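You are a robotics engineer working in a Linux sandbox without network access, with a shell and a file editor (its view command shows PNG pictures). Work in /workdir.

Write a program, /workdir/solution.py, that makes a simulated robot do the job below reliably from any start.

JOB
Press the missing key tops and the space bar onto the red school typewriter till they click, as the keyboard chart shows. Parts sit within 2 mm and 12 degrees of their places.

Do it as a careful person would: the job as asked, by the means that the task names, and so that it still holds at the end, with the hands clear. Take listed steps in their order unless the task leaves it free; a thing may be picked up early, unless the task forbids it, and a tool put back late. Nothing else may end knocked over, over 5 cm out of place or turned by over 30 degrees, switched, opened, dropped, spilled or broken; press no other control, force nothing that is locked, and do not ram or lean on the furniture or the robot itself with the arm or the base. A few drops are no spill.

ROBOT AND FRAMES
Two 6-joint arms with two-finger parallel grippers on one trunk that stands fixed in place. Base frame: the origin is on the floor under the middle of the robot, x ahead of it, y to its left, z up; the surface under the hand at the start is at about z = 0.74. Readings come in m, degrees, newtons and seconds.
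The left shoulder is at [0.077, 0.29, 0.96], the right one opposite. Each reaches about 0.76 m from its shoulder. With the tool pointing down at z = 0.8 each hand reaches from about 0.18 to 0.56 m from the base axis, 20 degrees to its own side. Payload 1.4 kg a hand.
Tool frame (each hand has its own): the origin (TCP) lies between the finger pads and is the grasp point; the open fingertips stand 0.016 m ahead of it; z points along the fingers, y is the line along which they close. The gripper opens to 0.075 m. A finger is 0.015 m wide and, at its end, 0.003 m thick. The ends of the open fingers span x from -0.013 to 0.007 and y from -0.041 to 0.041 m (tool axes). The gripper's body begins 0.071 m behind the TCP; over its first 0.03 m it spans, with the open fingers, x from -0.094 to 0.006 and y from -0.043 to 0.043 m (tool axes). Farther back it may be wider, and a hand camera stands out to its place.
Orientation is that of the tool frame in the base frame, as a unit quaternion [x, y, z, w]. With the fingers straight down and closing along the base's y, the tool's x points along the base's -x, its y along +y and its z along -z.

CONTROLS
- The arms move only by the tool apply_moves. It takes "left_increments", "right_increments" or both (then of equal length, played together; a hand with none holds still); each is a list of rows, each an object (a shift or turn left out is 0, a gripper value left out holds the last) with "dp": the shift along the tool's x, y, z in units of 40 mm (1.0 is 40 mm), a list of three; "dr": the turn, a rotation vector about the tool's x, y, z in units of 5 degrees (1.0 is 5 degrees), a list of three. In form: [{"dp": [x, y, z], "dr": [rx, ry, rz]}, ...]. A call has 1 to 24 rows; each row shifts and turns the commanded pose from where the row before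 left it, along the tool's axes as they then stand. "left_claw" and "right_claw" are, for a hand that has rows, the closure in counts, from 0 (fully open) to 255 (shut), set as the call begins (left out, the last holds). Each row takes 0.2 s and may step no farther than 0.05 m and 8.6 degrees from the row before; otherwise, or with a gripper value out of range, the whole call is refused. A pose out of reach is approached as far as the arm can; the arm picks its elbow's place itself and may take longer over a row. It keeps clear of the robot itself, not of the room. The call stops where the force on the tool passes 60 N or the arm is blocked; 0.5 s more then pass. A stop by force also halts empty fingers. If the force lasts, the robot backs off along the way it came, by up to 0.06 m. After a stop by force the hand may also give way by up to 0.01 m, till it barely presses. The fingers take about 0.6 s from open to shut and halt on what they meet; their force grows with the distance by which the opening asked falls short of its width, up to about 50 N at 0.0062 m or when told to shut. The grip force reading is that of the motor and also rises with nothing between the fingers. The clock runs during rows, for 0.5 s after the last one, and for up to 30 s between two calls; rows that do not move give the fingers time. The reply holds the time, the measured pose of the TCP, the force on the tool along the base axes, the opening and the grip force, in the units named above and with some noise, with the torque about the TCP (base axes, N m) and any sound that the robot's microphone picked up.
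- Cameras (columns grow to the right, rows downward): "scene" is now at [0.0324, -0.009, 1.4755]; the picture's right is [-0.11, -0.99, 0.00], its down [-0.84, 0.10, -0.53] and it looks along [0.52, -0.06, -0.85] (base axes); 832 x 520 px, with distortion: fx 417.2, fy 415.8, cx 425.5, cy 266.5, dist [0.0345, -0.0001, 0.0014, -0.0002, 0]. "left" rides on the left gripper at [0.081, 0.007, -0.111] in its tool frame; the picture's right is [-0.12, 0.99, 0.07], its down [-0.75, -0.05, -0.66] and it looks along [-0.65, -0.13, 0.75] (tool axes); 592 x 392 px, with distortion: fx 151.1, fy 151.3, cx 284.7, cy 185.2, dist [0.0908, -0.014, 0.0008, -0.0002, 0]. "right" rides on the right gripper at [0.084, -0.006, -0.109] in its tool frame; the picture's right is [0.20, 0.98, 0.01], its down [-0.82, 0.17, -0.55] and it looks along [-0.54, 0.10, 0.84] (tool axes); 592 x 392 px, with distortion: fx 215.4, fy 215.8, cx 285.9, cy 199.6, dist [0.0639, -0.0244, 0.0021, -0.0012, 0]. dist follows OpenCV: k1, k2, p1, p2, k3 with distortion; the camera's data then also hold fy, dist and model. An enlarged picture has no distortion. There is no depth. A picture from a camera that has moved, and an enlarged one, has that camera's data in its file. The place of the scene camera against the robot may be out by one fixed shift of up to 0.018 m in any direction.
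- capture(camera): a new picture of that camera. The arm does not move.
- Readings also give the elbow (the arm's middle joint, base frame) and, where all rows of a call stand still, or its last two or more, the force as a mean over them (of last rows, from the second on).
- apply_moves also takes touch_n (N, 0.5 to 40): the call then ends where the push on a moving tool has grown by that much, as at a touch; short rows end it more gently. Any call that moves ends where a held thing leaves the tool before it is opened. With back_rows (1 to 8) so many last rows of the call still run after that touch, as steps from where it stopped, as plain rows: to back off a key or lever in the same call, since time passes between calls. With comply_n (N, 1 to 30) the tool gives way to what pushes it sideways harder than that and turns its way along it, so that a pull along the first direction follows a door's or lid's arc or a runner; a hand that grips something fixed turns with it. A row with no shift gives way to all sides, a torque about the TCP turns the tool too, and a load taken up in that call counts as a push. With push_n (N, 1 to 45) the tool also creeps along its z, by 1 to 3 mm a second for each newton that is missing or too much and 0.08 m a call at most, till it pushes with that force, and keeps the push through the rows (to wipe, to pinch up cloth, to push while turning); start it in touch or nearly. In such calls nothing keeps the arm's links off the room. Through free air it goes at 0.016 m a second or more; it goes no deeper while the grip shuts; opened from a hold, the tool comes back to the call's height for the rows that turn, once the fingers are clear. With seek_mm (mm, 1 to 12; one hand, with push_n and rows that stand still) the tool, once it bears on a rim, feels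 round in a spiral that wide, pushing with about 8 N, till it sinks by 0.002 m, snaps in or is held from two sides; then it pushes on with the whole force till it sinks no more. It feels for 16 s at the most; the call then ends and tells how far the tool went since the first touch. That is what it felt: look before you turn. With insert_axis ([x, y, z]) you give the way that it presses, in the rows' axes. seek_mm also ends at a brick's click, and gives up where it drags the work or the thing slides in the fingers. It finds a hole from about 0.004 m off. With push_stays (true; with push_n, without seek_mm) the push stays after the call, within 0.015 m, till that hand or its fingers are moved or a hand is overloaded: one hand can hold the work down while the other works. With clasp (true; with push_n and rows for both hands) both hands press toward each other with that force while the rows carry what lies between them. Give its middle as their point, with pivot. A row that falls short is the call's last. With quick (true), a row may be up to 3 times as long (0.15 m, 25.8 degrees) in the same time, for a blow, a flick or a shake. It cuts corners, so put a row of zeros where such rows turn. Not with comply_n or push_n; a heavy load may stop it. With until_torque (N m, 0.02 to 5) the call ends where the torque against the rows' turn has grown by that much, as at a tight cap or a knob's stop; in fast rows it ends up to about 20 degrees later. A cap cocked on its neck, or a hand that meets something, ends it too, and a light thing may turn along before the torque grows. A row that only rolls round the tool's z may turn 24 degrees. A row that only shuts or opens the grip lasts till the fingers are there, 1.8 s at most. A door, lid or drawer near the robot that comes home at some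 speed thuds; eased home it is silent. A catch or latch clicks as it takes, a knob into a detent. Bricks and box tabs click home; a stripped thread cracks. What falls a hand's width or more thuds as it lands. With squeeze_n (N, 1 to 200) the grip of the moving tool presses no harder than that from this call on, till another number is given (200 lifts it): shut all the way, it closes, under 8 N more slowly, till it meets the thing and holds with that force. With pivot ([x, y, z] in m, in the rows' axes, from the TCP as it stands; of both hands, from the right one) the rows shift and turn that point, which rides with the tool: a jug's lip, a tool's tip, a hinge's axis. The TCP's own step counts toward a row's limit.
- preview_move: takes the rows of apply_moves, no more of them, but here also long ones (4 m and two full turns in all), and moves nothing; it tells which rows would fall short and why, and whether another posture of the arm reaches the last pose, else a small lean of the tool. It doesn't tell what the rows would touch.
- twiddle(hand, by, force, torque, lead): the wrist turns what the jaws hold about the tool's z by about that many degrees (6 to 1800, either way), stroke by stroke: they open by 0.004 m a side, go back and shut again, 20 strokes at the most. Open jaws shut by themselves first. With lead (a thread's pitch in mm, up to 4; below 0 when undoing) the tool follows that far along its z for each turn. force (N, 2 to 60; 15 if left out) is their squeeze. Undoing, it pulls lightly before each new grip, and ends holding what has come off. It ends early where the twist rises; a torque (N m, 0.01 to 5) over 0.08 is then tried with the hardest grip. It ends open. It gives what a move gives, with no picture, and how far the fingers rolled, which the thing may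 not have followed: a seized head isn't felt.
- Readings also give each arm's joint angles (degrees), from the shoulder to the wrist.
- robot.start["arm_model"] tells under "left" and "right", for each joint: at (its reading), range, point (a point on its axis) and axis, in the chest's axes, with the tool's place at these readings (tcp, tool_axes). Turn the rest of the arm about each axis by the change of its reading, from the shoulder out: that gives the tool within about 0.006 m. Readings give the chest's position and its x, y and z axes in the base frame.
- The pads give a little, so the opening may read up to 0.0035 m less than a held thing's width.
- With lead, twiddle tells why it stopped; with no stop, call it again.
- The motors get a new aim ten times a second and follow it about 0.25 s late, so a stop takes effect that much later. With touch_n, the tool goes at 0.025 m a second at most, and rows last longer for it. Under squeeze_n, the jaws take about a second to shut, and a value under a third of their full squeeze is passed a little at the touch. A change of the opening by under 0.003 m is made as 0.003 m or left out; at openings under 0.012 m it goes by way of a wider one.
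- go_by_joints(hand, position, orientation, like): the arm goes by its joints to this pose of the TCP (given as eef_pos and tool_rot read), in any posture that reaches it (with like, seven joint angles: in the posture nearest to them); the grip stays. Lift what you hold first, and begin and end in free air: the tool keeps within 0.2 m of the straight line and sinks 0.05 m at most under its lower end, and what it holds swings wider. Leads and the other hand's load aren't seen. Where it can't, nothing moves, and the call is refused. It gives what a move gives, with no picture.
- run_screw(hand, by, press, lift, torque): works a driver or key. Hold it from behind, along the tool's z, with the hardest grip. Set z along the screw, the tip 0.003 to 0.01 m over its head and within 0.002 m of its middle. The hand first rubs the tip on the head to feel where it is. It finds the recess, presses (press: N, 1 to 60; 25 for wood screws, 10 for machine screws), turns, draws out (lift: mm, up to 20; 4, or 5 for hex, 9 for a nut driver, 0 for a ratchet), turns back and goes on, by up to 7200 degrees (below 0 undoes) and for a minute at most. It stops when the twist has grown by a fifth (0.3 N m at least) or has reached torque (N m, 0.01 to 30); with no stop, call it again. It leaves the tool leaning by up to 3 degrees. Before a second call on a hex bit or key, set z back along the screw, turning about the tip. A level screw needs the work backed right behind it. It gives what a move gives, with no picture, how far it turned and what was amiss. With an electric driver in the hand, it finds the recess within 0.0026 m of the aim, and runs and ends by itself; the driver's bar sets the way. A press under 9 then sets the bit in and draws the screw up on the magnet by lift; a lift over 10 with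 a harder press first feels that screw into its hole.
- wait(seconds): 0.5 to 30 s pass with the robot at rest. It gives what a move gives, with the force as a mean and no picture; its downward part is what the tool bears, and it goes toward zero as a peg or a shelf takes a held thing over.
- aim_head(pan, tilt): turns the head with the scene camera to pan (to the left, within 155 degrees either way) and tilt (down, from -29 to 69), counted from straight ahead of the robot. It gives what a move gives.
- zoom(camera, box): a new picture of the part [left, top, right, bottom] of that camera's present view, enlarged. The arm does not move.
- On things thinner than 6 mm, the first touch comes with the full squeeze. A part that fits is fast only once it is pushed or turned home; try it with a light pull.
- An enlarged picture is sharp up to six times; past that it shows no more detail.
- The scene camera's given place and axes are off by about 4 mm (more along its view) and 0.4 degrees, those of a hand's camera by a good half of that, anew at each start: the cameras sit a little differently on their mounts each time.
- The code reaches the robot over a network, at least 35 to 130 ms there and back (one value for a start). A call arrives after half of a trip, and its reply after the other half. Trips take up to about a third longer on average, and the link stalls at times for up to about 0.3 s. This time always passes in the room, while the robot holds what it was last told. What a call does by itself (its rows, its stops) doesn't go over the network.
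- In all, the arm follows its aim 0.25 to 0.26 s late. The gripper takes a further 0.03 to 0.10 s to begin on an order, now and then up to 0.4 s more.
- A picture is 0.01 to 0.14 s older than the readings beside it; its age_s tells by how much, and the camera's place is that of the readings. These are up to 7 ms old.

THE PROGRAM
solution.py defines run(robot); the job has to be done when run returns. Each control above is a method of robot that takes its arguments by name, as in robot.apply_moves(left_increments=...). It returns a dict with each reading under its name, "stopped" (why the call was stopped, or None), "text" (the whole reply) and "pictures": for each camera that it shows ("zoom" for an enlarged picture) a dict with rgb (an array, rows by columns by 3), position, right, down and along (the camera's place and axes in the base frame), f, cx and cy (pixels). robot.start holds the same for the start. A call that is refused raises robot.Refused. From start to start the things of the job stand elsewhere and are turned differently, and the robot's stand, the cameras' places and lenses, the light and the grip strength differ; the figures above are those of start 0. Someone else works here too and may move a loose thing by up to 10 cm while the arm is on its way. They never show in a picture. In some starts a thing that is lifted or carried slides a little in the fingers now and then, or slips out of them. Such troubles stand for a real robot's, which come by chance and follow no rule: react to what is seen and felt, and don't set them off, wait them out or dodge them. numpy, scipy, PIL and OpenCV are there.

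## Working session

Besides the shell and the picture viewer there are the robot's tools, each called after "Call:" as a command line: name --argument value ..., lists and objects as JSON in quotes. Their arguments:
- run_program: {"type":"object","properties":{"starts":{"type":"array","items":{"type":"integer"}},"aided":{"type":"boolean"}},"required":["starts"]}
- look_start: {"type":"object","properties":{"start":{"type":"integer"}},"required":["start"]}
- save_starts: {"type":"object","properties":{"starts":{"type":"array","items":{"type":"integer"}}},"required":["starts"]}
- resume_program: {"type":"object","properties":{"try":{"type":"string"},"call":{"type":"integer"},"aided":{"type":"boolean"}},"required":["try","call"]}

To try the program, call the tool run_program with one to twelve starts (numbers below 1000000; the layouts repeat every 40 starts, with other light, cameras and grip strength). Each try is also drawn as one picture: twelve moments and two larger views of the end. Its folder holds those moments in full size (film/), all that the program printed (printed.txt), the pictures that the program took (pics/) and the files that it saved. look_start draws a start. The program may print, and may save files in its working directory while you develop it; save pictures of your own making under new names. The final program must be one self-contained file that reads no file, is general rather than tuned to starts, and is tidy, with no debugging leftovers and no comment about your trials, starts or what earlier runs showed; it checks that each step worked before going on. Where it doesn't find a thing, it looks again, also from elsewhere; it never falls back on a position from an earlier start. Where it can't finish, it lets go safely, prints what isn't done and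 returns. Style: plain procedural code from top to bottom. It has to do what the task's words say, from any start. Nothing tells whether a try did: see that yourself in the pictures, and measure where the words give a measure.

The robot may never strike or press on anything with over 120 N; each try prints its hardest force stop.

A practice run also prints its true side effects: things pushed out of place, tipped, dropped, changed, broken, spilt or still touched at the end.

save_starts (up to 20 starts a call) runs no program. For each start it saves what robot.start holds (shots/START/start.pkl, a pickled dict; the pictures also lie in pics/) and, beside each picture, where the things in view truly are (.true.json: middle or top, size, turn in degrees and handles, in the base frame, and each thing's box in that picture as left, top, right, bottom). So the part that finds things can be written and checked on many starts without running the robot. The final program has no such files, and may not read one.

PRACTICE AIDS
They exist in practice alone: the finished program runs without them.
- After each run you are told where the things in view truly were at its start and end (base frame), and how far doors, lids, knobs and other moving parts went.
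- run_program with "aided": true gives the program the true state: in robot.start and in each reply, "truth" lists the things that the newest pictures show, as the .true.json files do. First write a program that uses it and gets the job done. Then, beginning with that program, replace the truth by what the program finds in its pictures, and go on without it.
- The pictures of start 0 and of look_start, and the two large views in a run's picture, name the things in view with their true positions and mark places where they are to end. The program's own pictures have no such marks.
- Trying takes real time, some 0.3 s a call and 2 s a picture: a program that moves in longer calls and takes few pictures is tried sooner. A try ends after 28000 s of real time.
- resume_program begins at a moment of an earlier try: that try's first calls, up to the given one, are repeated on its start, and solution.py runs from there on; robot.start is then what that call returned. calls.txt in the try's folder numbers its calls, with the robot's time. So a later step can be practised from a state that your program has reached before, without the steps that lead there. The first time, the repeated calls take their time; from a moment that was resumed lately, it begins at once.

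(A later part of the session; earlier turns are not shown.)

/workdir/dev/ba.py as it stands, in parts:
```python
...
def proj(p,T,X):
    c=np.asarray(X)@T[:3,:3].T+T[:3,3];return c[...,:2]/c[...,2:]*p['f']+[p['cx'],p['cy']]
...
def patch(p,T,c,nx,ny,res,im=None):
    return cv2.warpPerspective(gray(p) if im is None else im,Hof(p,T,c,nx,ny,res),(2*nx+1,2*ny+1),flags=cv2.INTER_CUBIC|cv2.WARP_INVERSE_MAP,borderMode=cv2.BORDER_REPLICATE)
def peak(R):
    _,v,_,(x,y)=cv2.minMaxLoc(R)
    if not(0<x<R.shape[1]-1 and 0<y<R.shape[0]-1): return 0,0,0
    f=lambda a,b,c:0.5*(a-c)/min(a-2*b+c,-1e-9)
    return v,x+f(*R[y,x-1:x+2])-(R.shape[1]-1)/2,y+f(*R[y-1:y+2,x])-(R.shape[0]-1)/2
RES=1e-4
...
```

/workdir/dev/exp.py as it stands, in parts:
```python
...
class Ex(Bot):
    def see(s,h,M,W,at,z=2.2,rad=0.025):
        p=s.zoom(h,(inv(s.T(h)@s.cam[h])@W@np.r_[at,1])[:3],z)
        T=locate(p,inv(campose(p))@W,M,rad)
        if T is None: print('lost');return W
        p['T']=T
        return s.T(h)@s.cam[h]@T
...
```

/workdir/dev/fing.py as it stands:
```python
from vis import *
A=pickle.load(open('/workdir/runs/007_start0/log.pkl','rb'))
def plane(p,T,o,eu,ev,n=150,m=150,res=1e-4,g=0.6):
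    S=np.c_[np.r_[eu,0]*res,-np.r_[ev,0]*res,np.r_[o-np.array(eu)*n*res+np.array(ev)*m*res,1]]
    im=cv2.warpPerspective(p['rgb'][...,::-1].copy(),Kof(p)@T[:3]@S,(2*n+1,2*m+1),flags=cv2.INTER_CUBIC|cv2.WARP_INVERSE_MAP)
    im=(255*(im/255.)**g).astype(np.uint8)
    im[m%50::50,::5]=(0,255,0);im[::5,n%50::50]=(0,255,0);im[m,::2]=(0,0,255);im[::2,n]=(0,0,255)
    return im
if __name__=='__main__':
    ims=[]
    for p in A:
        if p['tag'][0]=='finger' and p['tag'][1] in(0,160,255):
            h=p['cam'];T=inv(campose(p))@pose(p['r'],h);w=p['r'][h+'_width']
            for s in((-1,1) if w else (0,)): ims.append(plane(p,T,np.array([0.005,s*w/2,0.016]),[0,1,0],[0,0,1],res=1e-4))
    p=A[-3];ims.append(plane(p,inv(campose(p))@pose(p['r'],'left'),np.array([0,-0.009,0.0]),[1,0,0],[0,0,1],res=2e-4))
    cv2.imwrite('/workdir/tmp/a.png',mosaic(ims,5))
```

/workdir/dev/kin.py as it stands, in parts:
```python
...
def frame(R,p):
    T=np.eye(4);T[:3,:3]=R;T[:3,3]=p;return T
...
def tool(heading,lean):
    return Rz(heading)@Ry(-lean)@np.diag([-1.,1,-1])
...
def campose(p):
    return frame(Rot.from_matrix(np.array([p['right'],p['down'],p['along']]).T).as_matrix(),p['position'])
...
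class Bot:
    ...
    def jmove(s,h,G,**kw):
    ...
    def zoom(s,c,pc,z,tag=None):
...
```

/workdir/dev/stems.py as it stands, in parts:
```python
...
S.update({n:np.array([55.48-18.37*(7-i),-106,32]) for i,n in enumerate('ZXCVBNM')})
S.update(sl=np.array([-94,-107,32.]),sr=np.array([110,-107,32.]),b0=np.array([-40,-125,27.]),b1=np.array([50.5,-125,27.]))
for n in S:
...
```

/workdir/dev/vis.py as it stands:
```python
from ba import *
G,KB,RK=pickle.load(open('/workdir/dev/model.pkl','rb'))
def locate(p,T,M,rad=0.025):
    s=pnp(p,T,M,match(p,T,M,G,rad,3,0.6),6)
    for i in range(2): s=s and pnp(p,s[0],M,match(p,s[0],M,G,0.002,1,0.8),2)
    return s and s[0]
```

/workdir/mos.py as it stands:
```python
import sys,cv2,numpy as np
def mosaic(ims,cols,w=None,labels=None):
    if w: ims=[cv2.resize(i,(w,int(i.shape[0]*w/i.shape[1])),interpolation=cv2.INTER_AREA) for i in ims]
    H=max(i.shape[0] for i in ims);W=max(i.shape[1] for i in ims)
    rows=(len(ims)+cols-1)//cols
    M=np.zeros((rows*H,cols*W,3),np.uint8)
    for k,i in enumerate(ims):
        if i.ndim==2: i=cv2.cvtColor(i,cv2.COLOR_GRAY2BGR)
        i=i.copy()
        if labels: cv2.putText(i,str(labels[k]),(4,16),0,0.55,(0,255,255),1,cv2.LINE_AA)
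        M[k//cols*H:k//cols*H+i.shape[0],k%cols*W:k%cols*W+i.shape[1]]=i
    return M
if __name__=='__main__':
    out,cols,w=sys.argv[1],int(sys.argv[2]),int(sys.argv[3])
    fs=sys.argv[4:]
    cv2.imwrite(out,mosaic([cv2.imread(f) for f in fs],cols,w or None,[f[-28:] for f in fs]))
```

View /workdir/tmp/a.png

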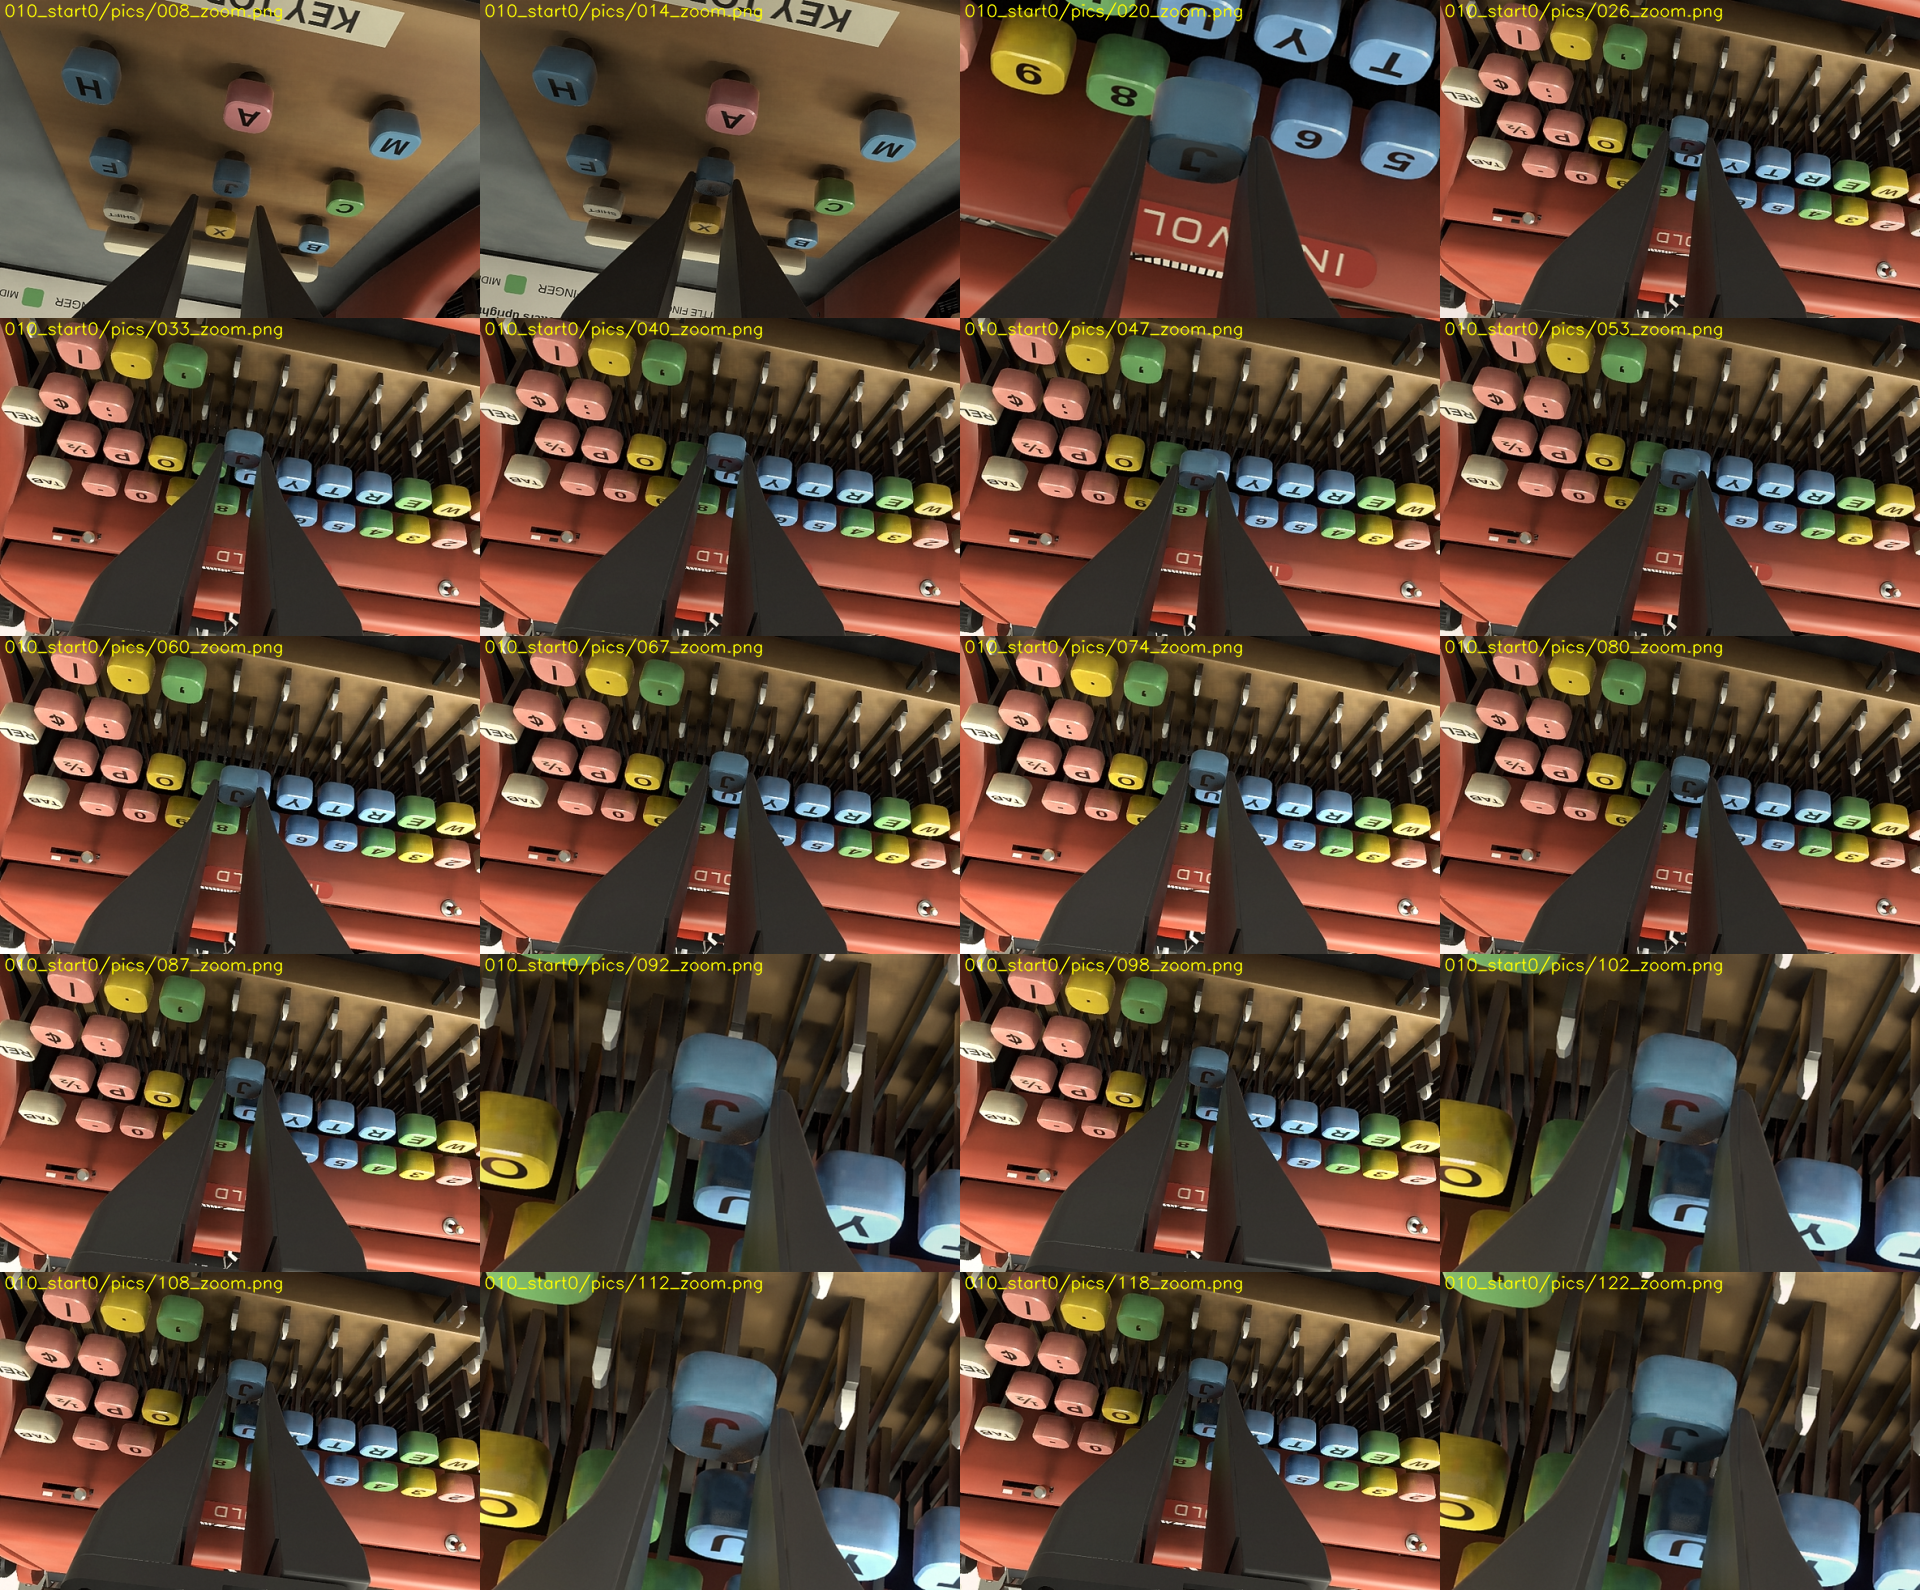

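```bash
cd /workdir/dev && cat > outl.py <<'E'
from vis import *
import textwrap
M,B,Ts,obs=pickle.load(open('m2.pkl','rb'))
R=pickle.load(open('r1.pkl','rb'))
def crop(b,nx,ny,dx=0,dy=0): return cv2.getRectSubPix(b,(2*nx+1,2*ny+1),(b.shape[1]//2+dx*10,b.shape[0]//2-dy*10))
G['W']=crop(B['W'],46,46)
def outline(g,eps=1.25):
    g=cv2.copyMakeBorder(g,10,10,10,10,cv2.BORDER_REPLICATE)
    bg=cv2.GaussianBlur(cv2.morphologyEx(cv2.GaussianBlur(g,(0,0),1.5),cv2.MORPH_CLOSE,np.ones((41,41))),(0,0),6)
    ink=cv2.GaussianBlur(cv2.erode(g,np.ones((41,41))),(0,0),6)
    a=(bg-g)/np.maximum(bg-ink,0.4)
    u=cv2.resize(a,None,fx=5,fy=5,interpolation=cv2.INTER_CUBIC)
    cs,_=cv2.findContours((u>0.48).astype(np.uint8),cv2.RETR_LIST,cv2.CHAIN_APPROX_NONE)
    out=[]
    for c in sorted(cs,key=lambda c:-cv2.contourArea(c)):
        if cv2.contourArea(c)<25*40: continue
        p=cv2.approxPolyDP(c,eps*5,True)[:,0].astype(float)
        out.append(np.round((p-[(u.shape[1]-1)/2,(u.shape[0]-1)/2])/5*[1,-1]).astype(int))
    def rend(o):
        im=np.zeros(u.shape,np.uint8)
        cv2.fillPoly(im,[np.int32(p*[5,-5]+[(u.shape[1]-1)//2,(u.shape[0]-1)//2]) for p in o],255)
        return cv2.resize(im,a.shape[::-1],interpolation=cv2.INTER_AREA).astype(np.float32)/255
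    sg=max((np.corrcoef(cv2.GaussianBlur(rend(out),(0,0),s).ravel(),a.ravel())[0,1],s) for s in(1,1.5,2,2.5,3,3.5))[1]
    sc=lambda o:np.corrcoef(cv2.GaussianBlur(rend(o),(0,0),sg).ravel(),a.ravel())[0,1]
    best=sc(out)
    for it in range(3):
        for p in out:
            for v in p:
                for d in([1,0],[-1,0],[0,1],[0,-1]):
                    v+=d;c=sc(out)
                    if c>best+2e-5: best=c
                    else: v-=d
    return out,best,rend(out)
lines=[];ims=[]
for n in list('ABCDEFGHIJKLMNOPQRSTUVWXYZ234567890;,/')+['half','cent','SHIFT']:
    o,c,im=outline(G[n],1.6 if n!='SHIFT' else 1.3);ims.append((255-im*255).astype(np.uint8))
    al=np.concatenate(o);print(n,round(c,3),(al.max(0)+al.min(0))/2,len(al),end=' | ')
    t=' | '.join(' '.join('%d,%d'%tuple(v) for v in p) for p in o)
    w=textwrap.wrap(t,104 if len(n)==1 else 100)
    lines.append('    "%s": '%n+('\n'+' '*(8+len(n))).join('"%s%s"'%(x,' ' if i<len(w)-1 else '') for i,x in enumerate(w))+',')
open('glyphs.txt','w').write('GLYPHS = {\n'+'\n'.join(lines)+'\n}\n')
cv2.imwrite('/workdir/tmp/a.png',mosaic(ims,11))
E
python3 outl.py; wc glyphs.txt; head -8 glyphs.txt
cat > meas.py <<'E'
from exp import *
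A=pickle.load(open('/workdir/runs/007_start0/log.pkl','rb'))
RF={'right':frame(Rz(-87),[0.424,-0.302,0.7655]),'left':frame(Rz(-89),[0.412,0.266,0.7655])}
ims=[]
for h in RF:
  k=0
  for p in A:
    if p['cam']!=h or p['tag'][0]=='finger': continue
    T=locate(p,inv(campose(p))@RF[h],RK[h])
    if T is None: continue
    r=p['rgb'].astype(np.float32);w=(r[...,0]-r[...,2])/(r[...,0]+r[...,2]+10)
    o=[]
    for c,ax in(([-.078,-.03],0),([.078,-.03],0),([-.078,.05],0),([.078,.05],0),([-.05,-.08],1),([.05,-.08],1),([-.07,.105 if h=='right' else .07],1),([.07,.105 if h=='right' else .07],1)):
        uv=proj(p,T,np.r_[c,-.01514])
        if not(10<uv[0]<580 and 10<uv[1]<380): o.append(np.nan);continue
        im=patch(p,T,np.r_[c,-.01514],*((100,20) if ax==0 else (20,100)),RES,w).mean(ax)
        if ax: im=im[::-1]
        g=-np.gradient(cv2.GaussianBlur(im[None],(0,0),3)[0])*np.sign(c[ax]);o.append(c[ax]*1000+(g.argmax()-100)/10)
    print(h,(inv(T)[:3,3]*1000).round(),np.round(o,1))
    if k<2: ims.append(patch(p,T,[0,0.01,-.01514],330,400,3e-4,p['rgb'][...,::-1].copy()));k+=1
cv2.imwrite('/workdir/tmp/b.png',mosaic(ims,4,480))
for w in('KEY','TO','PS'):
  for n in w:
    best=max((peak(cv2.matchTemplate(cv2.copyMakeBorder(G[w],9,9,30,30,cv2.BORDER_REPLICATE),cv2.resize(G[n],(k,k)),cv2.TM_CCOEFF_NORMED))+(k/93,) for k in range(77,93,2)))
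    print(n,np.round(best,2),(RK['right'][w][:2]*1000+[best[1]/10,-best[2]/10]).round(2))
R=pickle.load(open('r1.pkl','rb'))
for h in R:
  for w in('KEY','TO','PS'):
   for n in w:
    best=max((peak(cv2.matchTemplate(R[h][1][w],cv2.resize(G[n],(k,k)),cv2.TM_CCOEFF_NORMED))+(k/93,) for k in range(77,93,2)))
    print(h,n,np.round(best,2),(R[h][0][w]*1000+[best[1]/10,-best[2]/10,0]).round(2))
E
python3 meas.py; python3 stems.py | tail -6
```

```text
A 0.991 [-0.5  0.5] 12 | B 0.992 [0. 0.] 27 | C 0.985 [0.5 0. ] 27 | D 0.963 [1.5 0. ] 20 | E 0.988 [0. 0.] 16 | F 0.993 [0. 0.] 11 | G 0.996 [-1.5  0.5] 31 | H 0.992 [0. 0.] 14 | I 0.99 [0. 0.] 8 | J 0.994 [-3.5  0. ] 17 | K 0.994 [1.5 0.5] 19 | L 0.996 [0.5 0.5] 9 | M 0.983 [0. 0.] 14 | N 0.997 [0. 0.] 15 | O 0.988 [0.  0.5] 31 | P 0.994 [ 0.  -0.5] 18 | Q 0.993 [0. 0.] 30 | R 0.993 [ 1.  -0.5] 22 | S 0.995 [-0.5  0. ] 29 | T 0.994 [ 0.  -0.5] 11 | U 0.994 [0. 0.] 17 | V 0.989 [1.5 0.5] 11 | W 0.967 [6.5 4.5] 20 | X 0.988 [0.  0.5] 13 | Y 0.995 [0.5 0. ] 11 | Z 0.996 [0.5 0. ] 15 | 2 0.995 [0. 0.] 24 | 3 0.994 [-0.5  0. ] 31 | 4 0.989 [0. 0.] 18 | 5 0.991 [-0.5  0. ] 27 | 6 0.993 [0. 0.] 30 | 7 0.989 [0. 0.] 10 | 8 0.988 [0.  0.5] 34 | 9 0.989 [0. 0.] 29 | 0 0.992 [0. 0.] 25 | ; 0.984 [0. 0.] 11 | , 0.983 [-0.5  0. ] 8 | / 0.99 [0.5 0. ] 5 | half 0.987 [0.5 0. ] 31 | cent 0.988 [0. 0.] 31 | SHIFT 0.982 [0. 0.] 62 |   74  942 6444 glyphs.txt
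GLYPHS = {
    "A": "-9,37 -35,-36 -21,-36 -14,-19 13,-19 20,-36 34,-36 9,35 | -1,24 10,-7 8,-8 -11,-7",
    "B": "-32,36 -32,-36 8,-36 18,-35 27,-30 32,-21 32,-12 28,-4 15,1 24,6 28,14 27,22 25,29 9,36 | -17,-5 6,-6 "
         "13,-8 17,-12 17,-20 9,-25 -17,-25 | -17,24 8,23 13,17 13,11 6,6 -17,6",
    "C": "-11,35 -24,27 -30,18 -33,4 -31,-16 -24,-27 -14,-34 4,-36 17,-34 27,-27 34,-16 20,-12 18,-19 10,-25 2,-26 "
         "-9,-24 -18,-12 -18,9 -12,21 -1,25 12,23 21,13 32,16 32,18 28,25 19,33 5,36",
    "D": "-30,36 -30,-35 5,-36 22,-29 29,-19 32,-8 33,8 28,21 19,21 21,29 9,35 | -13,26 7,23 18,13 19,-6 15,-16 "
         "8,-22 -2,-25 -16,-24 -16,23",
right [  4. -52. 183.] [-78.4  78.7 -78.6  78.7 -77.1   nan  98.3 111. ]
right [  5. -52. 183.] [-78.2  78.4   nan   nan -77.    nan   nan   nan]
right [  5. -52. 183.] [  nan   nan -78.2  78.1   nan   nan   nan 105.6]
right [  2. -99. 137.] [-78.2  78.6 -77.4  78.6   nan   nan  97.4 100. ]
right [  2. -99. 137.] [nan nan nan nan nan nan nan nan]
right [  3. -99. 137.] [ nan  nan  nan 78.   nan  nan 95.6 98.4]
right [   1. -132.  103.] [-78.1  78.4 -78.4  78.  -80.4   nan  99.1  98.4]
right [   2. -132.  103.] [ nan  nan  nan 77.9  nan  nan  nan  nan]
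right [   2. -132.  103.] [ nan  nan  nan 77.9  nan  nan 98.7 98.6]
right [ 71. -61. 160.] [-78.2   nan -78.4  79.1 -77.1   nan 105.9  99.9]
right [ 71. -61. 160.] [  nan   nan   nan   nan -76.9   nan   nan   nan]
right [ 71. -61. 160.] [ nan  nan -78.  nan  nan  nan  nan  nan]
right [104. -11. 170.] [-77.8  79.4 -78.5  79.3 -77.  -76.7 100.2  99.9]
right [104. -11. 170.] [-77.5   nan -77.9   nan -76.5   nan   nan   nan]
right [-68. -68. 156.] [-78.8  78.6 -78.9  78.5   nan -77.   99.3 106.9]
right [-68. -68. 155.] [  nan  78.3   nan   nan   nan -76.9   nan   nan]
right [-68. -68. 156.] [ nan  nan  nan 77.9  nan  nan  nan  nan]
right [-112.  -26.  162.] [  nan  78.5 -79.9  78.1 -76.8 -76.9  99.6 102.1]
right [-112.  -26.  162.] [  nan  78.1   nan   nan   nan -76.6   nan   nan]
right [-112.  -26.  162.] [ nan 77.9  nan 77.7  nan  nan  nan  nan]
left [-12. -56. 171.] [-78.2  78.3 -77.9  78.4   nan   nan  69.9  70. ]
left [ -8. -94. 136.] [  nan  78.2 -77.9  78.1   nan   nan  69.4  69.2]
left [  -9. -130.  105.] [  nan  77.9 -77.9  77.8   nan   nan  69.4  69.2]
left [ 60. -69. 157.] [-77.9   nan -77.3  78.9   nan   nan  69.7  69.8]
left [ 96. -28. 171.] [-77.2   nan -77.    nan -76.4   nan  69.8  70.3]
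left [-73. -61. 152.] [  nan  77.9 -78.7  77.4   nan -76.8  69.9  69.6]
left [-73. -61. 152.] [  nan  77.8   nan   nan   nan -76.8   nan   nan]
left [-104.  -18.  161.] [  nan  77.5   nan  77.4   nan -76.4   nan  70. ]
left [-105.  -18.  161.] [  nan  77.9   nan  77.6   nan -76.4   nan   nan]
K [  0.93 -43.97  -2.54   0.87] [-20.42 -69.08]
E [ 0.93 23.16 -3.33  0.89] [-13.71 -69.  ]
Y [  0.38 -53.79   0.3    0.98] [-21.4  -69.36]
T [  0.85 -19.13  -3.12   0.85] [  0.96 -68.91]
O [ 0.95 46.34 -1.73  0.94] [  7.51 -69.05]
P [  0.91 -30.15  -2.71   0.87] [ 14.53 -68.92]
S [ 0.9  33.3  -1.43  0.94] [ 20.88 -69.05]
right K [  0.93 -43.97  -2.54   0.87] [-20.42 -69.08 -15.13]
right E [ 0.93 23.16 -3.33  0.89] [-13.71 -69.   -15.13]
right Y [ 0.94 85.54 -3.8   0.87] [ -7.47 -68.95 -15.13]
right T [  0.85 -19.13  -3.12   0.85] [  0.96 -68.91 -15.14]
right O [ 0.95 46.34 -1.73  0.94] [  7.51 -69.05 -15.14]
right P [  0.91 -30.15  -2.71   0.87] [ 14.53 -68.92 -15.17]
right S [ 0.9  33.3  -1.43  0.94] [ 20.88 -69.05 -15.17]
left K [  0.97 -50.67  -7.98   0.87] [-20.4  -68.83 -15.07]
left E [ 0.94 16.13 -8.75  0.89] [-13.72 -68.75 -15.07]
left Y [ 0.94 78.46 -9.32  0.85] [ -7.49 -68.69 -15.07]
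left T [  0.87 -11.89  -9.01   0.83] [  0.9  -68.61 -15.1 ]
left O [ 0.95 53.77 -7.18  0.91] [  7.46 -68.8  -15.1 ]
left P [  0.91 -24.04  -7.05   0.85] [ 14.46 -68.66 -15.11]
left S [ 0.93 39.59 -5.39  0.91] [ 20.82 -68.83 -15.11]
N [  18.37 -105.6    32.96] 14
M [  36.93 -105.25   32.46] 13
sl [ -94.74 -106.02   32.79] 4
sr [ 111.26 -106.95   33.24] 7
b0 [ -40. -125.   27.] 0
b1 [  51.77 -126.02   29.53] 9
```

View /workdir/tmp/a.png

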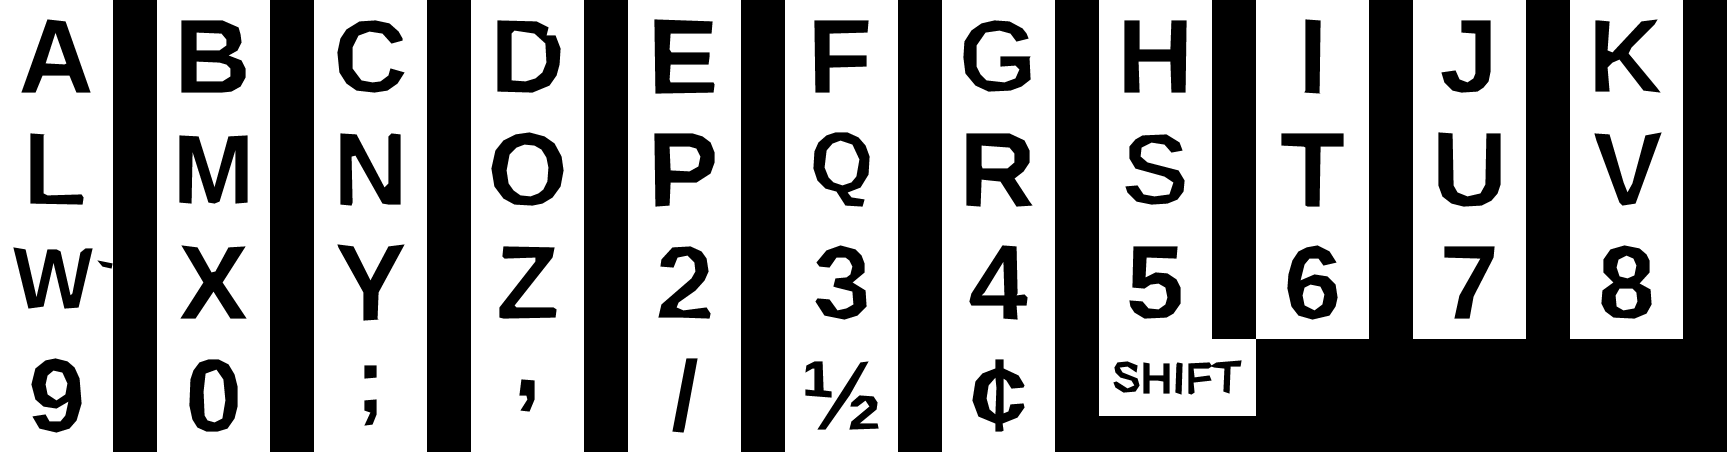

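View /workdir/tmp/b.png

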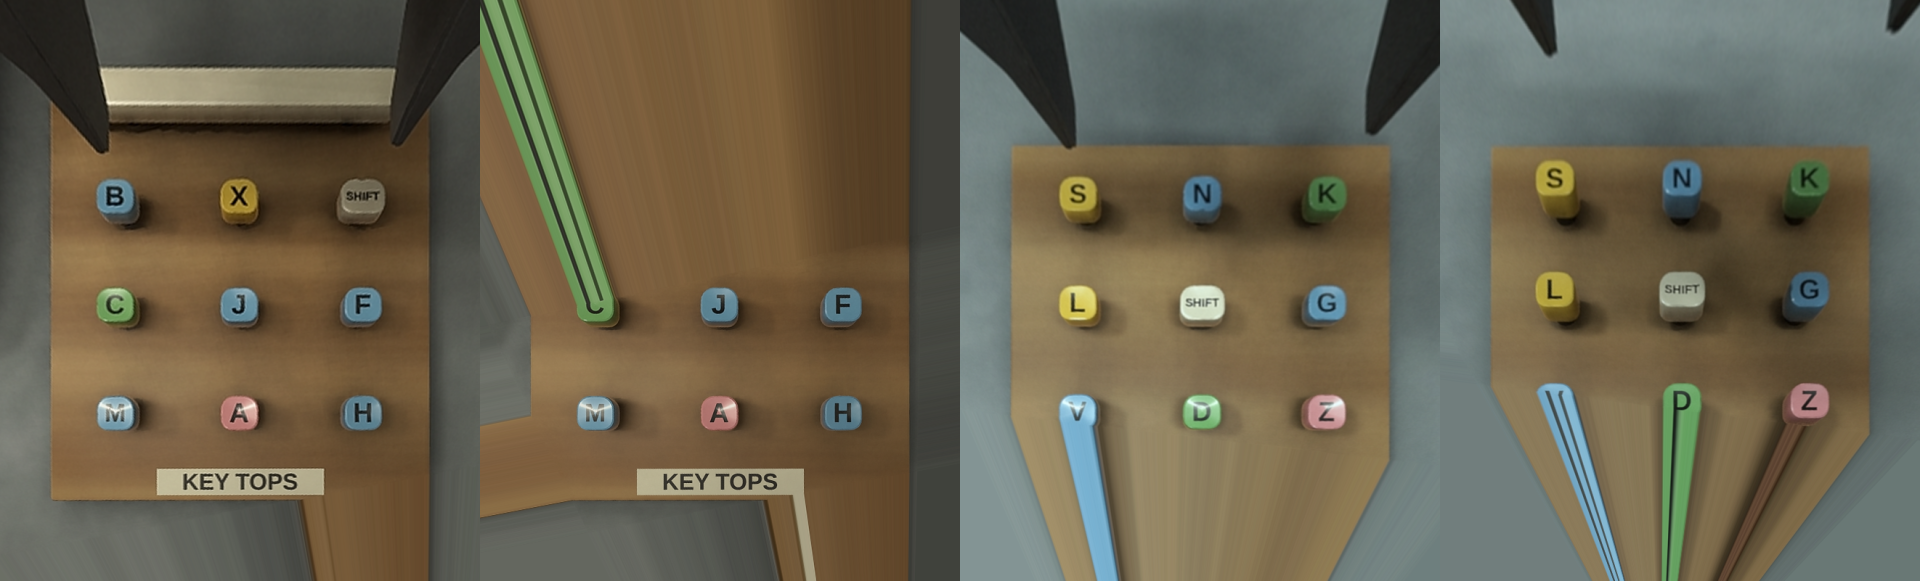

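```bash
cd /workdir/dev && sed -i 's/b0=np.array(\[-40,-125,27.\])/b0=np.array([-35,-126,29.5])/; s/s<2400/s<1800/' stems.py && python3 stems.py | tail -4; grep -A1 '"W"' glyphs.txt
cd /workdir && cat > solution.py <<'E'
import sys,pickle,time; sys.path.insert(0,'/workdir/dev')
from exp import *
def run(robot):
    b=Ex(robot)
    W=frame(Rz(-87),[0.537,-0.037,0.74])
    b.jmove('right',frame(tool(-45,10),[0.27,-0.44,1.0]),right_claw=255)
    for h,s in(('left',-1),('right',1)):
        for x,y,z,hd,l in[(0.2,-0.07,0.2,80,30),(0.215,-0.06,0.11,80,40),(0.1,-0.06,0.2,70,15),(0.0,-0.0,0.2,30,20),(0.0,-0.12,0.14,0,20)]:
            b.jmove(h,W@frame(tool(90+s*hd,l),[s*x,y,z]),**{h+'_claw':255})
            b.see(h,KB,W,[0,-0.06,0.06],2.5,0.035)
            b.zoom(h,(inv(b.T(h)@b.cam[h])@W@[0,0,0.08,1])[:3],1.3)
        b.jmove(h,frame(tool(-s*45,10),[0.27,-s*0.44,1.0]))
    pickle.dump(b.log,open('log.pkl','wb'))
E
```

```text
sl [ -94.74 -106.02   32.79] 4
sr [ 111.3  -106.94   33.23] 11
b0 [ -37.36 -126.4    29.43] 4
b1 [  51.74 -126.11   29.84] 12
    "W": "-43,35 -28,-26 -13,-24 -3,20 8,-26 22,-25 36,34 29,34 24,30 16,-11 14,-13 4,31 0,33 -9,33 -20,-15 -31,33 "
         "| 41,22 46,16 55,14 56,19",
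```

Call:
run_program --starts '[0]' --aided true

```text
start 0: the program ran to its end; ended at 52 s after 33 calls; force stops 0; side effects: none; picture: runs/015_start0/film.png
truly, at the start (base frame, m): red school typewriter middle [0.537, -0.037, 0.816], turned -87.0 degrees; space bar middle [0.507, -0.298, 0.762], turned -87.0 degrees; letter a key top middle [0.383, -0.304, 0.761], turned -87.0 degrees; letter s key top middle [0.452, 0.314, 0.761], turned -89.0 degrees; letter d key top middle [0.37, 0.265, 0.761], turned -89.0 degrees; letter f key top middle [0.426, -0.349, 0.761], turned -87.0 degrees; letter g key top middle [0.413, 0.218, 0.761], turned -89.0 degrees; letter h key top middle [0.385, -0.351, 0.761], turned -87.0 degrees; letter j key top middle [0.424, -0.302, 0.761], turned -87.0 degrees; letter k key top middle [0.454, 0.219, 0.761], turned -89.0 degrees; letter l key top middle [0.411, 0.313, 0.761], turned -89.0 degrees; letter z key top middle [0.371, 0.217, 0.761], turned -89.0 degrees; letter x key top middle [0.465, -0.3, 0.761], turned -87.0 degrees; letter c key top middle [0.422, -0.255, 0.761], turned -87.0 degrees; letter v key top middle [0.369, 0.312, 0.761], turned -89.0 degrees; letter b key top middle [0.463, -0.252, 0.761], turned -87.0 degrees
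truly, at the end (base frame, m): red school typewriter middle [0.537, -0.037, 0.816], turned -87.0 degrees; space bar middle [0.507, -0.298, 0.762], turned -87.0 degrees; letter a key top middle [0.383, -0.304, 0.761], turned -87.0 degrees; letter s key top middle [0.452, 0.314, 0.761], turned -89.0 degrees; letter d key top middle [0.37, 0.265, 0.761], turned -89.0 degrees; letter f key top middle [0.426, -0.349, 0.761], turned -87.0 degrees; letter g key top middle [0.413, 0.218, 0.761], turned -89.0 degrees; letter h key top middle [0.385, -0.351, 0.761], turned -87.0 degrees; letter j key top middle [0.424, -0.302, 0.761], turned -87.0 degrees; letter k key top middle [0.454, 0.219, 0.761], turned -89.0 degrees; letter l key top middle [0.411, 0.313, 0.761], turned -89.0 degrees; letter z key top middle [0.371, 0.217, 0.761], turned -89.0 degrees; letter x key top middle [0.465, -0.3, 0.761], turned -87.0 degrees; letter c key top middle [0.422, -0.255, 0.761], turned -87.0 degrees; letter v key top middle [0.369, 0.312, 0.761], turned -89.0 degrees; letter b key top middle [0.463, -0.252, 0.761], turned -87.0 degrees
lost
no ik
lost
lost
lost
no ik
lost
```

```bash
cd /workdir; python3 mos.py tmp/a.png 4 500 $(ls runs/015_start0/pics/*zoom.png)
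```

```text
(no output)
```

View /workdir/tmp/a.png

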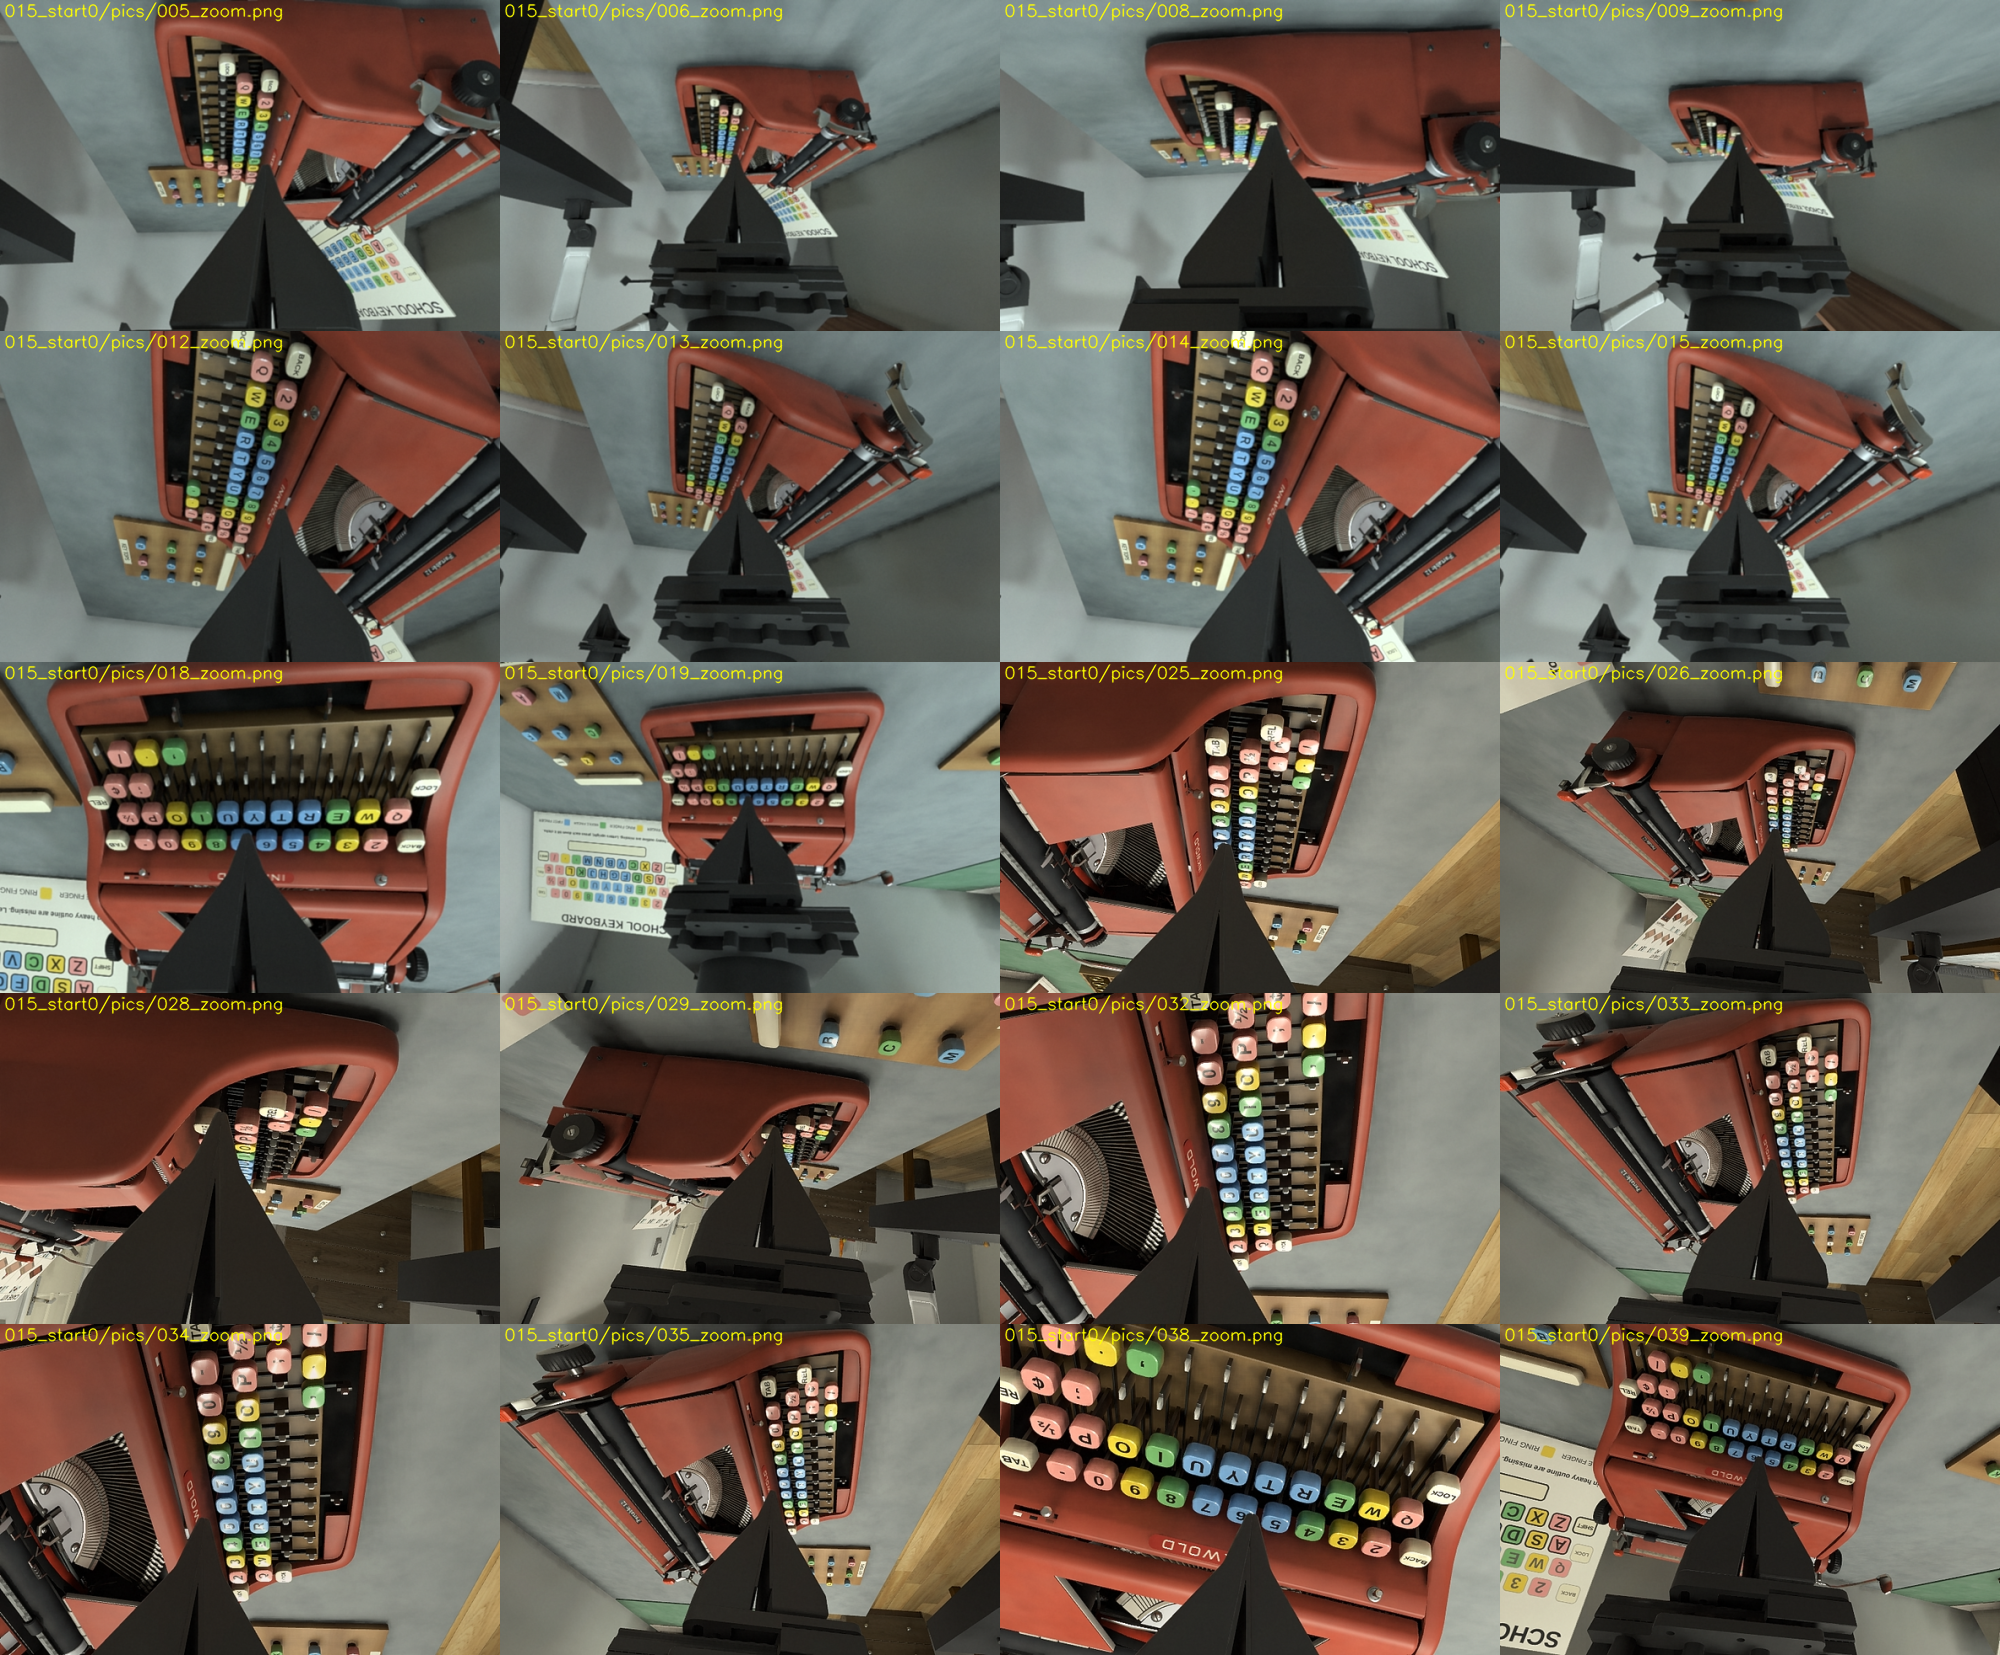

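```bash
cd /workdir/dev && python3 - <<'E'
from fing import *
L=pickle.load(open('/workdir/runs/015_start0/log.pkl','rb'))
print(['T' in p for p in L])
a=plane(L[1],L[0]['T'],np.array([-0.118,0,0.05]),[0,-1,0],[0,0,1],400,300,4e-4,0.8)
b=cv2.resize(L[14]['rgb'][...,::-1],None,fx=1.6,fy=1.6,interpolation=cv2.INTER_CUBIC)
c=plane(L[9],L[8]['T'],np.array([0,-0.1,0.03]),[1,0,0],[0,1,0],400,200,4e-4,0.8)
d=plane(L[5],L[4]['T'],np.array([0,0,0.1]),[1,0,0],[0,1,0],480,300,4e-4,0.8)
cv2.imwrite('/workdir/tmp/a.png',mosaic([a,b,c,d],2))
def tri(obs):
    A=[]
    for i,uv in obs:
        P=Kof(L[i])@L[i//2*2]['T'][:3];u,v=np.array(uv)*592/500;A+=[u*P[2]-P[0],v*P[2]-P[1]]
    x=np.linalg.svd(np.array(A))[2][-1];return (x[:3]/x[3]*1000).round()
print('lever tip',tri([(5,(393,369-331)),(9,(887-500,880-662)),(19,(1878-1500,1585-1324))]))
print('cover corner',tri([(4,(369,412-331)),(0,(336,123)),(8,(436,893-662))]))
E
```

```text
[True, False, False, False, True, False, True, False, True, False, False, False, False, False, False, False, False, False, True, False]
lever tip [-176.   24.  138.]
cover corner [-115.  -14.  104.]
```

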